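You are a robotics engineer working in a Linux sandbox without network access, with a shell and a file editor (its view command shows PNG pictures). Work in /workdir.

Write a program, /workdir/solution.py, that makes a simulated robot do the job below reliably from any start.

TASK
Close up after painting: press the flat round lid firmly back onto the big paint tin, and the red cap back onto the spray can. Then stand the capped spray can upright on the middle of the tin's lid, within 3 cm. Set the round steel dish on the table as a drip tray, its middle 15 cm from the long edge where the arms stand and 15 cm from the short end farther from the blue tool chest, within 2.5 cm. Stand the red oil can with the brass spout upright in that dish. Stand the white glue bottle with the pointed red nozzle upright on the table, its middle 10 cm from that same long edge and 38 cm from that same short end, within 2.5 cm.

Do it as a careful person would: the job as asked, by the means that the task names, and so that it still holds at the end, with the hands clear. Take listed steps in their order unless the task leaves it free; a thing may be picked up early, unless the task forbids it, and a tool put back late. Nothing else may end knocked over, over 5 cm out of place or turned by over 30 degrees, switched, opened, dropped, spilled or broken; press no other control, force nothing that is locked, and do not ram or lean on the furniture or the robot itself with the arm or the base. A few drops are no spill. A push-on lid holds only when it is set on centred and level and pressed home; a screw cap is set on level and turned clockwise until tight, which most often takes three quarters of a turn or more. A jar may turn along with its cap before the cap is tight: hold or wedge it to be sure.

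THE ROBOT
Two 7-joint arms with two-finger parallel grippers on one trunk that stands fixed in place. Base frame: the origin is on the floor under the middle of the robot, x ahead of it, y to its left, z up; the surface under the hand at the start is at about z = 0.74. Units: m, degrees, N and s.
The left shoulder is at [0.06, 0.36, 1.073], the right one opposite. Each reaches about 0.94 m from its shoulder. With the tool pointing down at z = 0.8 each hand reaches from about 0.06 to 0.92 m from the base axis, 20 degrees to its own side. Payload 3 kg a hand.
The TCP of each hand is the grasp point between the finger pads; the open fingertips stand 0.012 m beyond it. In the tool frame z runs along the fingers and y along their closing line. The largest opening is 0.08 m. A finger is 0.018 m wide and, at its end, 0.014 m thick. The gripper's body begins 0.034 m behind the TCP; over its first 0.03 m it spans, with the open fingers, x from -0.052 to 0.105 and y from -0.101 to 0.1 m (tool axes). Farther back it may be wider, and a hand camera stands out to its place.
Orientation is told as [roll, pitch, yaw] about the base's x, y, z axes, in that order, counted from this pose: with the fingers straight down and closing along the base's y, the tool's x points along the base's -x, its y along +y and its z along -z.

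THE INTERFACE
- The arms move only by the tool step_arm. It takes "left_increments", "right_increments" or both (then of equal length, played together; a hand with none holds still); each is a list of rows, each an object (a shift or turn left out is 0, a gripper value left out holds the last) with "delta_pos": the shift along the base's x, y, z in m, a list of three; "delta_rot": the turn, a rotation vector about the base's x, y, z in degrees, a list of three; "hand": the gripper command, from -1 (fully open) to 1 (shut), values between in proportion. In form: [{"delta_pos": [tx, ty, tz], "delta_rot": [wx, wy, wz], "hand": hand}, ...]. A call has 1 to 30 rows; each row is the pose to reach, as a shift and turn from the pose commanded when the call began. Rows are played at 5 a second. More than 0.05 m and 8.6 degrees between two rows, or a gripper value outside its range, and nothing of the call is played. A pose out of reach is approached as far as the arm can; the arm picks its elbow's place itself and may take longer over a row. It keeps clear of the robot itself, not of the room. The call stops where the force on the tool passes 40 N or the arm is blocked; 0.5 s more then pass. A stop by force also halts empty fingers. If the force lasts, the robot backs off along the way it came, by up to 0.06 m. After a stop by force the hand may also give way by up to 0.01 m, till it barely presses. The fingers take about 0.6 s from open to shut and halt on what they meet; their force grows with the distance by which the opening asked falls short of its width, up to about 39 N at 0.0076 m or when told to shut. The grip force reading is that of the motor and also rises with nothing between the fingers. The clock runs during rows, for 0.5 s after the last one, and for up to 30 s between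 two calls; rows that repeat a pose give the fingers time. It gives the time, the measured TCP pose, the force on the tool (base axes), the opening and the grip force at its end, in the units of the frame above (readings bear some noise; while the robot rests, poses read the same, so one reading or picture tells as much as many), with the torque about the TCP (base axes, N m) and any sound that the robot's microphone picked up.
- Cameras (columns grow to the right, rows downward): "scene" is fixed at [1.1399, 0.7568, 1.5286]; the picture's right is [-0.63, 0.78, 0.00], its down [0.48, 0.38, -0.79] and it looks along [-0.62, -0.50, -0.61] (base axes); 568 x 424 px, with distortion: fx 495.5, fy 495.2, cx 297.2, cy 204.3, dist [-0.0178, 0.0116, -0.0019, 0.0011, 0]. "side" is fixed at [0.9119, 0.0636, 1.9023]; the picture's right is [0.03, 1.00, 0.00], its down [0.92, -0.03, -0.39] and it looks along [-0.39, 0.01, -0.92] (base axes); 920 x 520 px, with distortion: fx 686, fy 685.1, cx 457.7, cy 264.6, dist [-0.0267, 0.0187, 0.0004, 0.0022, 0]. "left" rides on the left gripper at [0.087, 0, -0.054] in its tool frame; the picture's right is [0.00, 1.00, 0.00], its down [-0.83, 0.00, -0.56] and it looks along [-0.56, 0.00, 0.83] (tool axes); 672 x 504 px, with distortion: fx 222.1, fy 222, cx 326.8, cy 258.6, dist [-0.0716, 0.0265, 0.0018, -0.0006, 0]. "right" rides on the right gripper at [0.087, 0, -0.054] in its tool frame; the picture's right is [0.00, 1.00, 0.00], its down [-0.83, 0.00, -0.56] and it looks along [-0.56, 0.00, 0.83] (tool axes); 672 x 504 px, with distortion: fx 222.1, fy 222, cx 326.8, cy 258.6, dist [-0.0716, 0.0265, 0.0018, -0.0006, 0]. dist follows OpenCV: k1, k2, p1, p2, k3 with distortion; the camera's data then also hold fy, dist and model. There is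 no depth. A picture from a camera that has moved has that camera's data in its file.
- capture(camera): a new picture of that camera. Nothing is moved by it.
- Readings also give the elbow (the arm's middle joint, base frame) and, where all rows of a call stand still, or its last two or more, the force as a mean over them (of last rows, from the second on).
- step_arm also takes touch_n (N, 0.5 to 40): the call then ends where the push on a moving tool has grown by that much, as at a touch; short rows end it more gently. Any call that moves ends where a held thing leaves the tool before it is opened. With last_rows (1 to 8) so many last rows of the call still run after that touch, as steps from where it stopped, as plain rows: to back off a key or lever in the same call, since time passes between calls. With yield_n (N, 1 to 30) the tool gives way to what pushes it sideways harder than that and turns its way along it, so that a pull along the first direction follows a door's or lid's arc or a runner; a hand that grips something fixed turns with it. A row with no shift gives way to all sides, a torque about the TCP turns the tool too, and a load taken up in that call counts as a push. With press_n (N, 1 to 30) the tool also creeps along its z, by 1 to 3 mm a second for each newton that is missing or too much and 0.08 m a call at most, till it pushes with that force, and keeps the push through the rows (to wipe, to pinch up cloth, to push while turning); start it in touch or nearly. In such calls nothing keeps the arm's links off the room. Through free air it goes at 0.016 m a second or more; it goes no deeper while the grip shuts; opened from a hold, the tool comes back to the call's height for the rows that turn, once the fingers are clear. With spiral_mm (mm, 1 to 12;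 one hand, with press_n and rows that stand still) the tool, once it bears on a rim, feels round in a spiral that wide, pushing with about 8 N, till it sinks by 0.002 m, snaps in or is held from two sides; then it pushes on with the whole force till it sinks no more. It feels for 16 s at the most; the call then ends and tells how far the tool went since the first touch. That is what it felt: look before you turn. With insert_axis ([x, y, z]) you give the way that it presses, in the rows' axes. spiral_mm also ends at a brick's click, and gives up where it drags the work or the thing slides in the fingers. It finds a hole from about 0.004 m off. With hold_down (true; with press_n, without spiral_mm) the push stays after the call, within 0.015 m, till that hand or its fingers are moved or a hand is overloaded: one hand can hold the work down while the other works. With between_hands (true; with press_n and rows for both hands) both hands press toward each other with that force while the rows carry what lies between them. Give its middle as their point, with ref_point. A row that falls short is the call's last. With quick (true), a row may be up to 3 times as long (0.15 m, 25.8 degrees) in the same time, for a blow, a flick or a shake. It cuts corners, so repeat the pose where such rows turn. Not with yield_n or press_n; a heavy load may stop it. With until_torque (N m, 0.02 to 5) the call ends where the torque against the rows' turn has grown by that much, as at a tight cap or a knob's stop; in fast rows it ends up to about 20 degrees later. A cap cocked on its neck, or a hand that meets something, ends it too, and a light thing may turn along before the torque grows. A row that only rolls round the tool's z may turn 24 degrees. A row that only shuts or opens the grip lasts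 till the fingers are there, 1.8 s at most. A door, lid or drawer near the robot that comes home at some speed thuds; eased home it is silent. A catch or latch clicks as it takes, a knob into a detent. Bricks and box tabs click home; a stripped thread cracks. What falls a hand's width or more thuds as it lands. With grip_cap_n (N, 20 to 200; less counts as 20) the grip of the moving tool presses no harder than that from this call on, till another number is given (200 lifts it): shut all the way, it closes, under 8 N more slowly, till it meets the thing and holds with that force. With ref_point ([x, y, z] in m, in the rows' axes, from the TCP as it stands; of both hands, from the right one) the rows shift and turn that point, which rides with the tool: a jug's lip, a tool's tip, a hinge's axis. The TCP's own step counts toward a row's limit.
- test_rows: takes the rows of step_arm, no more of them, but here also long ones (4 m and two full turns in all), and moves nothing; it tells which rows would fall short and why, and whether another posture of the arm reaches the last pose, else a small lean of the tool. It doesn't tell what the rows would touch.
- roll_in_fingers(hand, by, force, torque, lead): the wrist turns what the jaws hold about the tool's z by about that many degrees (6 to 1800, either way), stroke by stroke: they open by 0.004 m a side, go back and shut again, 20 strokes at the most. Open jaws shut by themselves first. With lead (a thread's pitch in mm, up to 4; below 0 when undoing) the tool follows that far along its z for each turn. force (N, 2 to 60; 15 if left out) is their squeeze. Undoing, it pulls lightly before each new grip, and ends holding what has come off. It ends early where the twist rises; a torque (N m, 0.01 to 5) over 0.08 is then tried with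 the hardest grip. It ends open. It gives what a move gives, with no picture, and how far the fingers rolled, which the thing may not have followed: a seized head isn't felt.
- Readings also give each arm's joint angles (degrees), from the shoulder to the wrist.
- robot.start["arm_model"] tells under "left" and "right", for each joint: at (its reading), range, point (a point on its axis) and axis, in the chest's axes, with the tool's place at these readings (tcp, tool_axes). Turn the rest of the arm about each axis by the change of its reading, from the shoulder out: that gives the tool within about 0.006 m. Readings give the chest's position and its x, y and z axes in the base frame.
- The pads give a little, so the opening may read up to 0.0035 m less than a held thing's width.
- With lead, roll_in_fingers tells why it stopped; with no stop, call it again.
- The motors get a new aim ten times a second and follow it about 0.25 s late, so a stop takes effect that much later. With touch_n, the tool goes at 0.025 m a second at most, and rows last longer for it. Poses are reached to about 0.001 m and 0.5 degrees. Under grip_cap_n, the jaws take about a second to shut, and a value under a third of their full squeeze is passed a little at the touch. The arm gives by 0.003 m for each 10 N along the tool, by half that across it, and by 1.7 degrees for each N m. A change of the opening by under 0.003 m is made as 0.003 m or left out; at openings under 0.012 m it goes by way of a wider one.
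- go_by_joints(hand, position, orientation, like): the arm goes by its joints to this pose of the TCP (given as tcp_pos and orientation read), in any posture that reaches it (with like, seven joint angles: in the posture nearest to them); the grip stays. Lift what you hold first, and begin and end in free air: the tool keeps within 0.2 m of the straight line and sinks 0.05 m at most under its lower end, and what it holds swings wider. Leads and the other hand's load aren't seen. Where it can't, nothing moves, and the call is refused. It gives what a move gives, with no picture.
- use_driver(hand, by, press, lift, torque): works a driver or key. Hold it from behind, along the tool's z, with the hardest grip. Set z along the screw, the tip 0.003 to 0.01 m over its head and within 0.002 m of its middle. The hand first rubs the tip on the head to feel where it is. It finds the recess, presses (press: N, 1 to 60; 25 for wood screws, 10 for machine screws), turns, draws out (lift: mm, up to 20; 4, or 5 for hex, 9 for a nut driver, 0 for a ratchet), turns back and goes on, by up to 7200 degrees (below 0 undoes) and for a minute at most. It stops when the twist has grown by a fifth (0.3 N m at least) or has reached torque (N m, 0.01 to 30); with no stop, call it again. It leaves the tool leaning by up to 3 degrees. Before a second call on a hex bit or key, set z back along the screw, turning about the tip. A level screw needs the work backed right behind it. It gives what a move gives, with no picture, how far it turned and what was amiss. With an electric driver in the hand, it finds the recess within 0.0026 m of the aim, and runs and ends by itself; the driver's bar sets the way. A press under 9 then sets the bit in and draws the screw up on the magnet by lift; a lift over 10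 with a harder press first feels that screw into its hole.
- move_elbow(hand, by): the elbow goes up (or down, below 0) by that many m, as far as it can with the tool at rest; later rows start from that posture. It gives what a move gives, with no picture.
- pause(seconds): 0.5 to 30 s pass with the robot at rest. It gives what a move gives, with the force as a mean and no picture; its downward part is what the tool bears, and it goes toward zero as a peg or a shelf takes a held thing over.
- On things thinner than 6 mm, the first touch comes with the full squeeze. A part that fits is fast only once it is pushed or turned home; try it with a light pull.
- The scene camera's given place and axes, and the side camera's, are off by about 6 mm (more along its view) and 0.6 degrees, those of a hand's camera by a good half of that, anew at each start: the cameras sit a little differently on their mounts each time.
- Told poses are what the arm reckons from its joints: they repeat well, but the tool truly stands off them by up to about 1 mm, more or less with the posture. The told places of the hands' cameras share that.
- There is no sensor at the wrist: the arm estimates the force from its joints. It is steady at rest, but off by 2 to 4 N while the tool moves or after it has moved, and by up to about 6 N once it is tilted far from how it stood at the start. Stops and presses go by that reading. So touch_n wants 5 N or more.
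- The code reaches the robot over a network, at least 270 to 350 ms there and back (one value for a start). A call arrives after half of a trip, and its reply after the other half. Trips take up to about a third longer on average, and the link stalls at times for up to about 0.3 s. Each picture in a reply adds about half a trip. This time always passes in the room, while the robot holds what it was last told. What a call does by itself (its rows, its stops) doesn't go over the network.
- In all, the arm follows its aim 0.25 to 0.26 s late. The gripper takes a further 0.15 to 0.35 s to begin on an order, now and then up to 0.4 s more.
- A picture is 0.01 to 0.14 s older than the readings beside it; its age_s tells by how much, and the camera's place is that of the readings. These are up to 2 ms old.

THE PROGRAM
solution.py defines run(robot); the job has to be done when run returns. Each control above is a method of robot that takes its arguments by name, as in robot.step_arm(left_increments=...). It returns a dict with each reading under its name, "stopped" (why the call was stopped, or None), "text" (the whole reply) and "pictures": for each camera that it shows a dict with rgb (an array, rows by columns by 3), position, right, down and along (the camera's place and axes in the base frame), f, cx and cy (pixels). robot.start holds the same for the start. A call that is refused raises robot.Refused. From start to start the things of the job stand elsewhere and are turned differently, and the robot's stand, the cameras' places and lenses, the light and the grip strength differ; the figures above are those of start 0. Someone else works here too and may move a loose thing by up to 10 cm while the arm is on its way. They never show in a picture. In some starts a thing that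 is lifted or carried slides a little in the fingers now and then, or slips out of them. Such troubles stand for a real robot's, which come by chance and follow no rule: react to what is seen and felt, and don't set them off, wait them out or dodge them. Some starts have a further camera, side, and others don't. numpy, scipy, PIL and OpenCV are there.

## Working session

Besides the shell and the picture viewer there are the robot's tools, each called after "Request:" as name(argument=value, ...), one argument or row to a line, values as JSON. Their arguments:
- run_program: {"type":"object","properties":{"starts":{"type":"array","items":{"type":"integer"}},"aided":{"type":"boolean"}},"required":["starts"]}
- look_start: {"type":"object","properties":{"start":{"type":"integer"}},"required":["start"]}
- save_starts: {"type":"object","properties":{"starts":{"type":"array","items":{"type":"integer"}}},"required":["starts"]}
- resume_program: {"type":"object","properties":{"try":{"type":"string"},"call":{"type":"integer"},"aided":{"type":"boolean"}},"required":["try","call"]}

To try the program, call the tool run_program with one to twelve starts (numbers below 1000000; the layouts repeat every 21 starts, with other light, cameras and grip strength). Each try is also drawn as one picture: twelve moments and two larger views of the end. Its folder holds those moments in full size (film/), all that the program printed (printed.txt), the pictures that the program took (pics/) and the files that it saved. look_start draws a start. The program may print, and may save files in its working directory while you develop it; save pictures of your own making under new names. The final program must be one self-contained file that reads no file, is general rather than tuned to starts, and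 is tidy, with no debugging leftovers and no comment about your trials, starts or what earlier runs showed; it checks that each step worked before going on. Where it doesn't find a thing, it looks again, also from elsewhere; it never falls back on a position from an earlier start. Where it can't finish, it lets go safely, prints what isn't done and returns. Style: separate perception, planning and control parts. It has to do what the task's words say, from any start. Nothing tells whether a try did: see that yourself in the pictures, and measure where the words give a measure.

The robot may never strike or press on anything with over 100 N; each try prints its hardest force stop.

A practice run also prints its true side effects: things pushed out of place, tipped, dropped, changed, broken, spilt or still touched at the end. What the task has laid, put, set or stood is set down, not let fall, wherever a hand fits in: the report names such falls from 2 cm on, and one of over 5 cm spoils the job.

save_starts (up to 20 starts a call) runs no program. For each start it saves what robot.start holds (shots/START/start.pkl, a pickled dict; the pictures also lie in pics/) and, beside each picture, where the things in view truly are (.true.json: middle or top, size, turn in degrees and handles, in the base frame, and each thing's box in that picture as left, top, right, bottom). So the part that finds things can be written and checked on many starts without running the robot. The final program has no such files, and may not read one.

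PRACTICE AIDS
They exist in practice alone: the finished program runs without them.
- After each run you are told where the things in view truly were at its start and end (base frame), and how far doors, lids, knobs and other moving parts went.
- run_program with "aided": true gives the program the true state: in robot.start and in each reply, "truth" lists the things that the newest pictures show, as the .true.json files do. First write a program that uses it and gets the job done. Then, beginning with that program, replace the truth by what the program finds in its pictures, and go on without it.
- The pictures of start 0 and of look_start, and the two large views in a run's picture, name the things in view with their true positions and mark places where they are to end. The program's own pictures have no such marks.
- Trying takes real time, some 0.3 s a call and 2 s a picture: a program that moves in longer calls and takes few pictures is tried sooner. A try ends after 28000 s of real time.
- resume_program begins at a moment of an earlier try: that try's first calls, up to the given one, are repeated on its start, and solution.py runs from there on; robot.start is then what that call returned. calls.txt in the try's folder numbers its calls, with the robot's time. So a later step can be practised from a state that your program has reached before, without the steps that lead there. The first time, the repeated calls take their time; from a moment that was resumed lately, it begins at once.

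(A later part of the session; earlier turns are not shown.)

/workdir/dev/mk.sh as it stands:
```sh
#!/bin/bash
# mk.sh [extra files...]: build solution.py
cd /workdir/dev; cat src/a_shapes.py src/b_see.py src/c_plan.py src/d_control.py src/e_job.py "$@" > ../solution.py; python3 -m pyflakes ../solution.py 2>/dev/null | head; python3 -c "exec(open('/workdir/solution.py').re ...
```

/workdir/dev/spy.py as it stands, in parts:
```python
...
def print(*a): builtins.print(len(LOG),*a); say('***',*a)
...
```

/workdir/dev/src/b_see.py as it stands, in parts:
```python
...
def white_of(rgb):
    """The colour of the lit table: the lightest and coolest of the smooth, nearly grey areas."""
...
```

Request:
run_program(
  starts=[112,114,107],
  aided=true,
)

```text
start 112: the program ran to its end; ended at 487 s after 234 calls; force stops 0; side effects: none; picture: runs/041_start112/film.png
truly, at the start (base frame, m): paint tin middle [0.898, 0.3, 0.818], turned 152.0 degrees; spray can middle [0.63, -0.138, 0.829], turned -55.0 degrees; lid middle [0.59, 0.34, 0.742], turned -90.0 degrees; steel parts dish middle [0.572, -0.331, 0.761], turned 12.0 degrees; table front strip top [0.61, 0.17, 0.74], turned -90.0 degrees; oil can middle [0.71, 0.02, 0.833], turned 0.0 degrees; parts dish top [0.572, -0.331, 0.754], turned 12.0 degrees; glue bottle middle [0.772, 0.15, 0.827], turned -8.0 degrees; lid middle [0.6, 0.18, 0.766], turned -90.0 degrees
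truly, at the end (base frame, m): paint tin middle [0.898, 0.3, 0.818], turned 152.0 degrees; spray can middle [0.899, 0.3, 0.99], turned -41.0 degrees; lid middle [0.898, 0.3, 0.899], turned -116.0 degrees; steel parts dish middle [0.631, -0.259, 0.761], turned 14.0 degrees; table front strip top [0.61, 0.17, 0.74], turned -90.0 degrees; oil can middle [0.601, -0.26, 0.847], turned 1.0 degrees; parts dish top [0.631, -0.259, 0.754], turned 14.0 degrees; glue bottle middle [0.581, -0.03, 0.827], turned -7.0 degrees
truly, parts that move: wall switch toggle turns from -26 (shut) to 26 (open) degrees: -26 at the start, -26 to -26 on the way, -26 at the end; multimeter dial turns from -60 (shut) to 60 (open) degrees: -60 at the start, -60 to -60 on the way, -60 at the end
199 Trouble: the glue left the left hand

start 114: the program ran to its end; ended at 423 s after 207 calls; force stops 0; side effects: none; picture: runs/041_start114/film.png
truly, at the start (base frame, m): paint tin middle [0.871, 0.317, 0.818], turned -130.0 degrees; spray can middle [0.464, -0.045, 0.829], turned 106.0 degrees; lid middle [0.54, 0.34, 0.742], turned -90.0 degrees; steel parts dish middle [0.638, -0.332, 0.761], turned -53.0 degrees; table front strip top [0.56, 0.17, 0.74], turned -90.0 degrees; oil can middle [0.574, 0.08, 0.833], turned 8.0 degrees; parts dish top [0.638, -0.332, 0.754], turned -53.0 degrees; glue bottle middle [0.757, 0.143, 0.827], turned -145.0 degrees; red test probe middle [0.791, -0.137, 0.773], turned 155.0 degrees; wall switch middle [0.787, -0.121, 0.756], turned -98.0 degrees; red test lead middle [0.82, -0.136, 0.765]; red lead plug middle [0.806, -0.172, 0.744], turned 146.0 degrees; black test lead middle [0.814, -0.133, 0.747]; spare lead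 with a bare end middle [0.856, -0.119, 0.767]; black lead plug middle [0.87, -0.111, 0.744], turned 80.0 degrees; black test probe middle [0.896, -0.102, 0.747], turned 71.0 degrees
truly, at the end (base frame, m): paint tin middle [0.871, 0.317, 0.818], turned -130.0 degrees; spray can middle [0.872, 0.317, 0.99], turned 106.0 degrees; lid middle [0.871, 0.317, 0.899], turned -126.0 degrees; steel parts dish middle [0.582, -0.255, 0.761], turned -52.0 degrees; table front strip top [0.56, 0.17, 0.74], turned -90.0 degrees; oil can middle [0.553, -0.26, 0.847], turned 7.0 degrees; glue bottle middle [0.533, -0.026, 0.827], turned -146.0 degrees
truly, parts that move: wall switch toggle turns from -26 (shut) to 26 (open) degrees: -26 at the start, -26 to -26 on the way, -26 at the end; multimeter dial turns from -60 (shut) to 60 (open) degrees: -60 at the start, -60 to -60 on the way, -60 at the end; chrome tape hook slides from 0 (shut) to 950 (open) mm: -0 at the start, -0 to -0 on the way, -0 at the end

start 107: the program ran to its end; ended at 406 s after 204 calls; force stops 0; side effects: none; picture: runs/041_start107/film.png
truly, at the start (base frame, m): paint tin middle [0.775, 0.408, 0.818], turned 99.0 degrees; spray can middle [0.591, 0.098, 0.829], turned -162.0 degrees; lid middle [0.54, 0.39, 0.742], turned -90.0 degrees; steel parts dish middle [0.61, -0.262, 0.761], turned 86.0 degrees; table front strip top [0.56, 0.22, 0.74], turned -90.0 degrees; oil can middle [0.513, -0.005, 0.833], turned -176.0 degrees; parts dish top [0.61, -0.262, 0.754], turned 86.0 degrees; glue bottle middle [0.788, 0.267, 0.827], turned 94.0 degrees; lid middle [0.55, 0.23, 0.766], turned -90.0 degrees
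truly, at the end (base frame, m): paint tin middle [0.775, 0.408, 0.818], turned 99.0 degrees; spray can middle [0.776, 0.408, 0.99], turned -162.0 degrees; lid middle [0.775, 0.408, 0.899], turned -116.0 degrees; steel parts dish middle [0.581, -0.205, 0.761], turned 84.0 degrees; table front strip top [0.56, 0.22, 0.74], turned -90.0 degrees; oil can middle [0.608, -0.203, 0.847], turned -177.0 degrees; glue bottle middle [0.532, 0.024, 0.827], turned -41.0 degrees
truly, parts that move: wall switch toggle turns from -26 (shut) to 26 (open) degrees: -26 at the start, -26 to -26 on the way, -26 at the end; multimeter dial turns from -60 (shut) to 60 (open) degrees: -60 at the start, -60 to -60 on the way, -60 at the end; chrome tape hook slides from 0 (shut) to 950 (open) mm: -0 at the start, -0 to -0 on the way, -0 at the end
```

Request:
save_starts(
  starts=[1000,1001,1002,1003,1004,1005,1006,1007,1008,1009,1010,1011,1012,1013,1014,1015,1016,1017,1018,1019],
)

```text
shots/1000: start.pkl, pics/000_scene.true.json, pics/000_right.true.json, pics/000_left.true.json, pics/000_side.true.json
shots/1001: start.pkl, pics/000_scene.true.json, pics/000_right.true.json, pics/000_left.true.json, pics/000_side.true.json
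shots/1002: start.pkl, pics/000_scene.true.json, pics/000_right.true.json, pics/000_left.true.json, pics/000_side.true.json
shots/1003: start.pkl, pics/000_scene.true.json, pics/000_right.true.json, pics/000_left.true.json, pics/000_side.true.json
shots/1004: start.pkl, pics/000_scene.true.json, pics/000_right.true.json, pics/000_left.true.json, pics/000_side.true.json
shots/1005: start.pkl, pics/000_scene.true.json, pics/000_right.true.json, pics/000_left.true.json, pics/000_side.true.json
shots/1006: start.pkl, pics/000_scene.true.json, pics/000_right.true.json, pics/000_left.true.json, pics/000_side.true.json
shots/1007: start.pkl, pics/000_scene.true.json, pics/000_right.true.json, pics/000_left.true.json, pics/000_side.true.json
shots/1008: start.pkl, pics/000_scene.true.json, pics/000_right.true.json, pics/000_left.true.json, pics/000_side.true.json
shots/1009: start.pkl, pics/000_scene.true.json, pics/000_right.true.json, pics/000_left.true.json, pics/000_side.true.json
shots/1010: start.pkl, pics/000_scene.true.json, pics/000_right.true.json, pics/000_left.true.json, pics/000_side.true.json
shots/1011: start.pkl, pics/000_scene.true.json, pics/000_right.true.json, pics/000_left.true.json, pics/000_side.true.json
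shots/1012: start.pkl, pics/000_scene.true.json, pics/000_right.true.json, pics/000_left.true.json, pics/000_side.true.json
shots/1013: start.pkl, pics/000_scene.true.json, pics/000_right.true.json, pics/000_left.true.json, pics/000_side.true.json
shots/1014: start.pkl, pics/000_scene.true.json, pics/000_right.true.json, pics/000_left.true.json, pics/000_side.true.json
shots/1015: start.pkl, pics/000_scene.true.json, pics/000_right.true.json, pics/000_left.true.json, pics/000_side.true.json
shots/1016: start.pkl, pics/000_scene.true.json, pics/000_right.true.json, pics/000_left.true.json, pics/000_side.true.json
shots/1017: start.pkl, pics/000_scene.true.json, pics/000_right.true.json, pics/000_left.true.json, pics/000_side.true.json
shots/1018: start.pkl, pics/000_scene.true.json, pics/000_right.true.json, pics/000_left.true.json, pics/000_side.true.json
shots/1019: start.pkl, pics/000_scene.true.json, pics/000_right.true.json, pics/000_left.true.json, pics/000_side.true.json
```

```bash
cd /workdir; grep -o "SIGHT {.*}" runs/041_start112/say.txt | tr '\n' ' ' | sed 's/SIGHT//g'; echo; grep -v SIGHT runs/041_start112/say.txt | grep -o "[a-z ]* \(True\|False\) \[[^]]*\]" | cut -c1-50 | tr '\n' ';'; du -sh shots runs; df -h . | tail -1
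```

```text
 {'lid': (1.41, 2.44)}  {'lid': (0.96, 2.41)}  {'lid': (0.52, 2.6)}  {'lid': (1.01, 2.48)}  {'lid': (1.22, 2.37)}  {}  {}  {'lid': (1.24, 2.2)}  {'lid': (1.39, 2.32)}  {'cap': (1.61, 2.3)}  {'cap': (1.58, 1.95)}  {'can': (1.19, 2.62)}  {'capped can': (1.81, 2.55)}  {'capped can': (1.79, 2.36)}  {'closed tin': (1.57, 1.78)}  {'capped can': (1.63, 2.46)}  {'dish': (1.53, 2.54)}  {'dish': (1.48, 2.25)}  {}  {'dish': (1.61, 2.49)}  {'oil': (1.39, 2.01)}  {'oil': (1.5, 1.82)}  {'dish': (1.65, 2.06)}  {'oil': (1.44, 2.36)}  {'glue': (1.78, 2.45)}  {'glue': (1.78, 2.04)}  {'glue': (1.86, 2.87)}  {'glue': (1.9, 2.88)}  {}  {'glue': (1.87, 2.91)}  {'oil': (1.42, 2.45), 'dish': (1.34, 2.5), 'closed tin': (1.68, 2.3), 'capped can': (1.73, 2.21), 'glue': (1.4, 2.87)} 
lid lid True [1.42, 1.42, 1.41, 0.86];lid lid True [1.37, 1.37, 1.37, 0.88];lid lid True [1.3, 1.3, 0.97, 1.14];lid lid True [1.2, 1.2, 0.98, 0.76];lid lid True [1.23, 1.23, 1.23, 0.93];lid lid True [1.23, 1.24, 0.6, 0.67];lid lid True [1.41, 1.41, 0.92, 1.04];pick cap True [1.6, 1.6, 1.6, 1.6];pick cap True [1.57, 1.58, 1.58, 1.58];bring cap True [1.23, 1.04, 1.17];bring can True [1.2, 1.2, 0.31, 0.34];pick capped can True [1.82, 1.82, 0.67, 0.57];pick capped can True [1.8, 1.8, 0.62, 1.8]; bring capped can True [1.66, 1.66, 1.29]; bring closed tin True [1.57, 1.57, 1.57, 0.89]; leave capped can True [1.64, 1.64, 0.67, 0.5];pick dish True [1.53, 1.54, 1.46, 1.22];pick dish True [1.47, 1.48, 1.27, 1.3]; bring dish True [1.36, 1.37, 0.9]; leave dish True [1.62, 1.63, 0.77, 1.61];pick oil True [1.38, 1.11, 0.22, 1.38];pick oil True [1.5, 1.5, 0.16, 1.12]; bring oil True [1.74, 1.74, 1.26]; bring dish True [1.65, 1.65, 1.04, 1.0]; leave oil True [1.43, 1.43, 1.44, 0.21];pick glue True [1.78, 1.64, 1.78, 0.14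];pick glue True [1.8, 1.83, 1.83, 0.3];things glue True [1.82, 1.8, 1.81, 0.33, 0.54, 0.3;pick glue True [1.87, 1.86, 1.85, 0.21];pick glue True [1.88, 1.88, 1.88, 0.32]; bring glue True [1.78, 1.78, 1.18]; leave glue True [1.9, 1.9, 1.89, 0.2]; inspect closed tin True [1.68, 1.69, 1.68, 1.6]; inspect dish True [1.34, 1.35, 0.99, 1.35]; inspect glue True [1.41, 1.41, 1.41, 0.36]; inspect capped can True [1.73, 1.73, 0.67, 1.73]; inspect oil True [1.42, 1.42, 1.43, 1.42];354M	shots
8.5G	runs
/dev/vda        252G   11G   71G  13% /
```

Request:
save_starts(
  starts=[1020,1021,1022,1023,1024,1025,1026,1027,1028,1029,1030,1031,1032,1033,1034,1035,1036,1037,1038,1039],
)

```text
shots/1020: start.pkl, pics/000_scene.true.json, pics/000_right.true.json, pics/000_left.true.json, pics/000_side.true.json
shots/1021: start.pkl, pics/000_scene.true.json, pics/000_right.true.json, pics/000_left.true.json, pics/000_side.true.json
shots/1022: start.pkl, pics/000_scene.true.json, pics/000_right.true.json, pics/000_left.true.json, pics/000_side.true.json
shots/1023: start.pkl, pics/000_scene.true.json, pics/000_right.true.json, pics/000_left.true.json, pics/000_side.true.json
shots/1024: start.pkl, pics/000_scene.true.json, pics/000_right.true.json, pics/000_left.true.json, pics/000_side.true.json
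shots/1025: start.pkl, pics/000_scene.true.json, pics/000_right.true.json, pics/000_left.true.json, pics/000_side.true.json
shots/1026: start.pkl, pics/000_scene.true.json, pics/000_right.true.json, pics/000_left.true.json, pics/000_side.true.json
shots/1027: start.pkl, pics/000_scene.true.json, pics/000_right.true.json, pics/000_left.true.json, pics/000_side.true.json
shots/1028: start.pkl, pics/000_scene.true.json, pics/000_right.true.json, pics/000_left.true.json, pics/000_side.true.json
shots/1029: start.pkl, pics/000_scene.true.json, pics/000_right.true.json, pics/000_left.true.json, pics/000_side.true.json
shots/1030: start.pkl, pics/000_scene.true.json, pics/000_right.true.json, pics/000_left.true.json, pics/000_side.true.json
shots/1031: start.pkl, pics/000_scene.true.json, pics/000_right.true.json, pics/000_left.true.json, pics/000_side.true.json
shots/1032: start.pkl, pics/000_scene.true.json, pics/000_right.true.json, pics/000_left.true.json, pics/000_side.true.json
shots/1033: start.pkl, pics/000_scene.true.json, pics/000_right.true.json, pics/000_left.true.json, pics/000_side.true.json
shots/1034: start.pkl, pics/000_scene.true.json, pics/000_right.true.json, pics/000_left.true.json, pics/000_side.true.json
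shots/1035: start.pkl, pics/000_scene.true.json, pics/000_right.true.json, pics/000_left.true.json, pics/000_side.true.json
shots/1036: start.pkl, pics/000_scene.true.json, pics/000_right.true.json, pics/000_left.true.json, pics/000_side.true.json
shots/1037: start.pkl, pics/000_scene.true.json, pics/000_right.true.json, pics/000_left.true.json, pics/000_side.true.json
shots/1038: start.pkl, pics/000_scene.true.json, pics/000_right.true.json, pics/000_left.true.json, pics/000_side.true.json
shots/1039: start.pkl, pics/000_scene.true.json, pics/000_right.true.json, pics/000_left.true.json, pics/000_side.true.json
```

Request:
save_starts(
  starts=[1040,1041,1042,1043,1044,1045,1046,1047,1048,1049,1050,1051,1052,1053,1054,1055,1056,1057,1058,1059],
)

```text
shots/1040: start.pkl, pics/000_scene.true.json, pics/000_right.true.json, pics/000_left.true.json, pics/000_side.true.json
shots/1041: start.pkl, pics/000_scene.true.json, pics/000_right.true.json, pics/000_left.true.json, pics/000_side.true.json
shots/1042: start.pkl, pics/000_scene.true.json, pics/000_right.true.json, pics/000_left.true.json, pics/000_side.true.json
shots/1043: start.pkl, pics/000_scene.true.json, pics/000_right.true.json, pics/000_left.true.json, pics/000_side.true.json
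shots/1044: start.pkl, pics/000_scene.true.json, pics/000_right.true.json, pics/000_left.true.json, pics/000_side.true.json
shots/1045: start.pkl, pics/000_scene.true.json, pics/000_right.true.json, pics/000_left.true.json, pics/000_side.true.json
shots/1046: start.pkl, pics/000_scene.true.json, pics/000_right.true.json, pics/000_left.true.json, pics/000_side.true.json
shots/1047: start.pkl, pics/000_scene.true.json, pics/000_right.true.json, pics/000_left.true.json, pics/000_side.true.json
shots/1048: start.pkl, pics/000_scene.true.json, pics/000_right.true.json, pics/000_left.true.json, pics/000_side.true.json
shots/1049: start.pkl, pics/000_scene.true.json, pics/000_right.true.json, pics/000_left.true.json, pics/000_side.true.json
shots/1050: start.pkl, pics/000_scene.true.json, pics/000_right.true.json, pics/000_left.true.json, pics/000_side.true.json
shots/1051: start.pkl, pics/000_scene.true.json, pics/000_right.true.json, pics/000_left.true.json, pics/000_side.true.json
shots/1052: start.pkl, pics/000_scene.true.json, pics/000_right.true.json, pics/000_left.true.json, pics/000_side.true.json
shots/1053: start.pkl, pics/000_scene.true.json, pics/000_right.true.json, pics/000_left.true.json, pics/000_side.true.json
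shots/1054: start.pkl, pics/000_scene.true.json, pics/000_right.true.json, pics/000_left.true.json, pics/000_side.true.json
shots/1055: start.pkl, pics/000_scene.true.json, pics/000_right.true.json, pics/000_left.true.json, pics/000_side.true.json
shots/1056: start.pkl, pics/000_scene.true.json, pics/000_right.true.json, pics/000_left.true.json, pics/000_side.true.json
shots/1057: start.pkl, pics/000_scene.true.json, pics/000_right.true.json, pics/000_left.true.json, pics/000_side.true.json
shots/1058: start.pkl, pics/000_scene.true.json, pics/000_right.true.json, pics/000_left.true.json, pics/000_side.true.json
shots/1059: start.pkl, pics/000_scene.true.json, pics/000_right.true.json, pics/000_left.true.json, pics/000_side.true.json
```

Request:
save_starts(
  starts=[1060,1061,1062,1063,1064,1065,1066,1067,1068,1069,1070,1071,1072,1073,1074,1075,1076,1077,1078,1079],
)

```text
shots/1060: start.pkl, pics/000_scene.true.json, pics/000_right.true.json, pics/000_left.true.json, pics/000_side.true.json
shots/1061: start.pkl, pics/000_scene.true.json, pics/000_right.true.json, pics/000_left.true.json, pics/000_side.true.json
shots/1062: start.pkl, pics/000_scene.true.json, pics/000_right.true.json, pics/000_left.true.json, pics/000_side.true.json
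shots/1063: start.pkl, pics/000_scene.true.json, pics/000_right.true.json, pics/000_left.true.json, pics/000_side.true.json
shots/1064: start.pkl, pics/000_scene.true.json, pics/000_right.true.json, pics/000_left.true.json, pics/000_side.true.json
shots/1065: start.pkl, pics/000_scene.true.json, pics/000_right.true.json, pics/000_left.true.json, pics/000_side.true.json
shots/1066: start.pkl, pics/000_scene.true.json, pics/000_right.true.json, pics/000_left.true.json, pics/000_side.true.json
shots/1067: start.pkl, pics/000_scene.true.json, pics/000_right.true.json, pics/000_left.true.json, pics/000_side.true.json
shots/1068: start.pkl, pics/000_scene.true.json, pics/000_right.true.json, pics/000_left.true.json, pics/000_side.true.json
shots/1069: start.pkl, pics/000_scene.true.json, pics/000_right.true.json, pics/000_left.true.json, pics/000_side.true.json
shots/1070: start.pkl, pics/000_scene.true.json, pics/000_right.true.json, pics/000_left.true.json, pics/000_side.true.json
shots/1071: start.pkl, pics/000_scene.true.json, pics/000_right.true.json, pics/000_left.true.json, pics/000_side.true.json
shots/1072: start.pkl, pics/000_scene.true.json, pics/000_right.true.json, pics/000_left.true.json, pics/000_side.true.json
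shots/1073: start.pkl, pics/000_scene.true.json, pics/000_right.true.json, pics/000_left.true.json, pics/000_side.true.json
shots/1074: start.pkl, pics/000_scene.true.json, pics/000_right.true.json, pics/000_left.true.json, pics/000_side.true.json
shots/1075: start.pkl, pics/000_scene.true.json, pics/000_right.true.json, pics/000_left.true.json, pics/000_side.true.json
shots/1076: start.pkl, pics/000_scene.true.json, pics/000_right.true.json, pics/000_left.true.json, pics/000_side.true.json
shots/1077: start.pkl, pics/000_scene.true.json, pics/000_right.true.json, pics/000_left.true.json, pics/000_side.true.json
shots/1078: start.pkl, pics/000_scene.true.json, pics/000_right.true.json, pics/000_left.true.json, pics/000_side.true.json
shots/1079: start.pkl, pics/000_scene.true.json, pics/000_right.true.json, pics/000_left.true.json, pics/000_side.true.json
```

Request:
save_starts(
  starts=[1080,1081,1082,1083,1084,1085,1086,1087,1088,1089,1090,1091,1092,1093,1094,1095,1096,1097,1098,1099],
)

```text
shots/1080: start.pkl, pics/000_scene.true.json, pics/000_right.true.json, pics/000_left.true.json, pics/000_side.true.json
shots/1081: start.pkl, pics/000_scene.true.json, pics/000_right.true.json, pics/000_left.true.json, pics/000_side.true.json
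shots/1082: start.pkl, pics/000_scene.true.json, pics/000_right.true.json, pics/000_left.true.json, pics/000_side.true.json
shots/1083: start.pkl, pics/000_scene.true.json, pics/000_right.true.json, pics/000_left.true.json, pics/000_side.true.json
shots/1084: start.pkl, pics/000_scene.true.json, pics/000_right.true.json, pics/000_left.true.json, pics/000_side.true.json
shots/1085: start.pkl, pics/000_scene.true.json, pics/000_right.true.json, pics/000_left.true.json, pics/000_side.true.json
shots/1086: start.pkl, pics/000_scene.true.json, pics/000_right.true.json, pics/000_left.true.json, pics/000_side.true.json
shots/1087: start.pkl, pics/000_scene.true.json, pics/000_right.true.json, pics/000_left.true.json, pics/000_side.true.json
shots/1088: start.pkl, pics/000_scene.true.json, pics/000_right.true.json, pics/000_left.true.json, pics/000_side.true.json
shots/1089: start.pkl, pics/000_scene.true.json, pics/000_right.true.json, pics/000_left.true.json, pics/000_side.true.json
shots/1090: start.pkl, pics/000_scene.true.json, pics/000_right.true.json, pics/000_left.true.json, pics/000_side.true.json
shots/1091: start.pkl, pics/000_scene.true.json, pics/000_right.true.json, pics/000_left.true.json, pics/000_side.true.json
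shots/1092: start.pkl, pics/000_scene.true.json, pics/000_right.true.json, pics/000_left.true.json, pics/000_side.true.json
shots/1093: start.pkl, pics/000_scene.true.json, pics/000_right.true.json, pics/000_left.true.json, pics/000_side.true.json
shots/1094: start.pkl, pics/000_scene.true.json, pics/000_right.true.json, pics/000_left.true.json, pics/000_side.true.json
shots/1095: start.pkl, pics/000_scene.true.json, pics/000_right.true.json, pics/000_left.true.json, pics/000_side.true.json
shots/1096: start.pkl, pics/000_scene.true.json, pics/000_right.true.json, pics/000_left.true.json, pics/000_side.true.json
shots/1097: start.pkl, pics/000_scene.true.json, pics/000_right.true.json, pics/000_left.true.json, pics/000_side.true.json
shots/1098: start.pkl, pics/000_scene.true.json, pics/000_right.true.json, pics/000_left.true.json, pics/000_side.true.json
shots/1099: start.pkl, pics/000_scene.true.json, pics/000_right.true.json, pics/000_left.true.json, pics/000_side.true.json
```

```bash
cd /workdir/dev; cat > camstat.py <<'E'
from replay import *
import os
R=[]
for d in sorted(glob.glob('../shots/1???')):
    for cam in ('left','right','scene','side'):
        f=f'{d}/pics/000_{cam}.png'
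        if not os.path.exists(f): print('no',f); continue
        im=cv2.imread(f)[...,::-1].copy(); w=white_of(im); g=im[...,1].astype(np.float32)
        noise=np.median(np.abs(g-cv2.blur(g,(5,5))))/w[1]*200
        s=cv2.GaussianBlur(g,(0,0),0.7); sharp=np.percentile(np.abs(cv2.Laplacian(s,cv2.CV_32F)),99.5)/np.percentile(np.abs(cv2.Laplacian(cv2.GaussianBlur(g,(0,0),2.5),cv2.CV_32F)),99.5)
        R.append((d[-4:],cam,f,dict(sat=(im.min(2)>245).mean(),dark=-w[1],warm=w[0]/w[2],cool=w[2]/w[0],green=2*w[1]/(w[0]+w[2]),pink=(w[0]+w[2])/2/w[1],noise=noise,blur=-sharp)))
ims=[]
for k in R[0][3]:
    top=sorted(R,key=lambda r:-r[3][k])[:5]; print(k,'median %.2f'%np.median([r[3][k] for r in R]),[(r[0],r[1],round(float(r[3][k]),2)) for r in top])
    ims.append(np.vstack([cv2.putText(cv2.resize(cv2.imread(r[2]),(224,168),interpolation=cv2.INTER_AREA),f'{k} {r[0]}',(4,14),0,0.5,(0,0,255)) for r in top[:3]]))
cv2.imwrite('v/a.png',np.hstack(ims))
E
python3 camstat.py
```

```text
sat median 0.00 [('1098', 'side', 0.09), ('1043', 'scene', 0.03), ('1025', 'side', 0.03), ('1094', 'left', 0.03), ('1022', 'side', 0.03)]
dark median -187.00 [('1011', 'right', -114.0), ('1040', 'left', -125.0), ('1040', 'scene', -130.0), ('1061', 'right', -136.0), ('1012', 'left', -139.0)]
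warm median 1.01 [('1034', 'left', 1.2), ('1088', 'right', 1.18), ('1025', 'left', 1.17), ('1053', 'left', 1.16), ('1025', 'right', 1.15)]
cool median 0.99 [('1002', 'left', 1.14), ('1083', 'scene', 1.14), ('1068', 'side', 1.14), ('1041', 'right', 1.13), ('1083', 'left', 1.12)]
green median 1.01 [('1017', 'left', 1.05), ('1072', 'side', 1.04), ('1017', 'side', 1.04), ('1059', 'scene', 1.04), ('1099', 'scene', 1.04)]
pink median 1.00 [('1075', 'left', 1.03), ('1042', 'side', 1.02), ('1009', 'right', 1.02), ('1081', 'right', 1.02), ('1045', 'side', 1.02)]
noise median 1.24 [('1005', 'left', 2.8), ('1009', 'scene', 2.8), ('1040', 'side', 2.61), ('1085', 'scene', 2.6), ('1024', 'left', 2.45)]
blur median -6.99 [('1088', 'right', -3.83), ('1029', 'right', -3.87), ('1045', 'right', -3.97), ('1047', 'left', -3.98), ('1085', 'right', -4.01)]
```

View /workdir/dev/v/a.png

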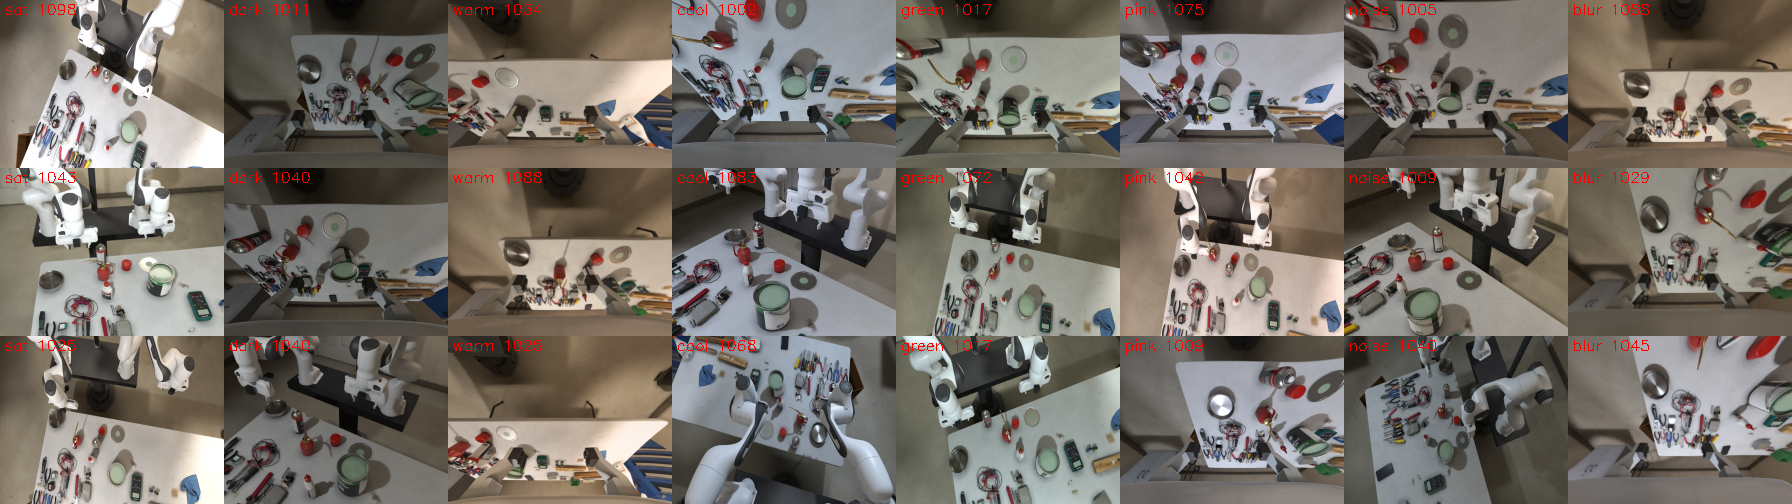

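```bash
cd /workdir/dev; cat noside.py; ./mk.sh spy.py noside.py
```

```text
def NO_SIDE(robot): return True
2054 ../solution.py
```

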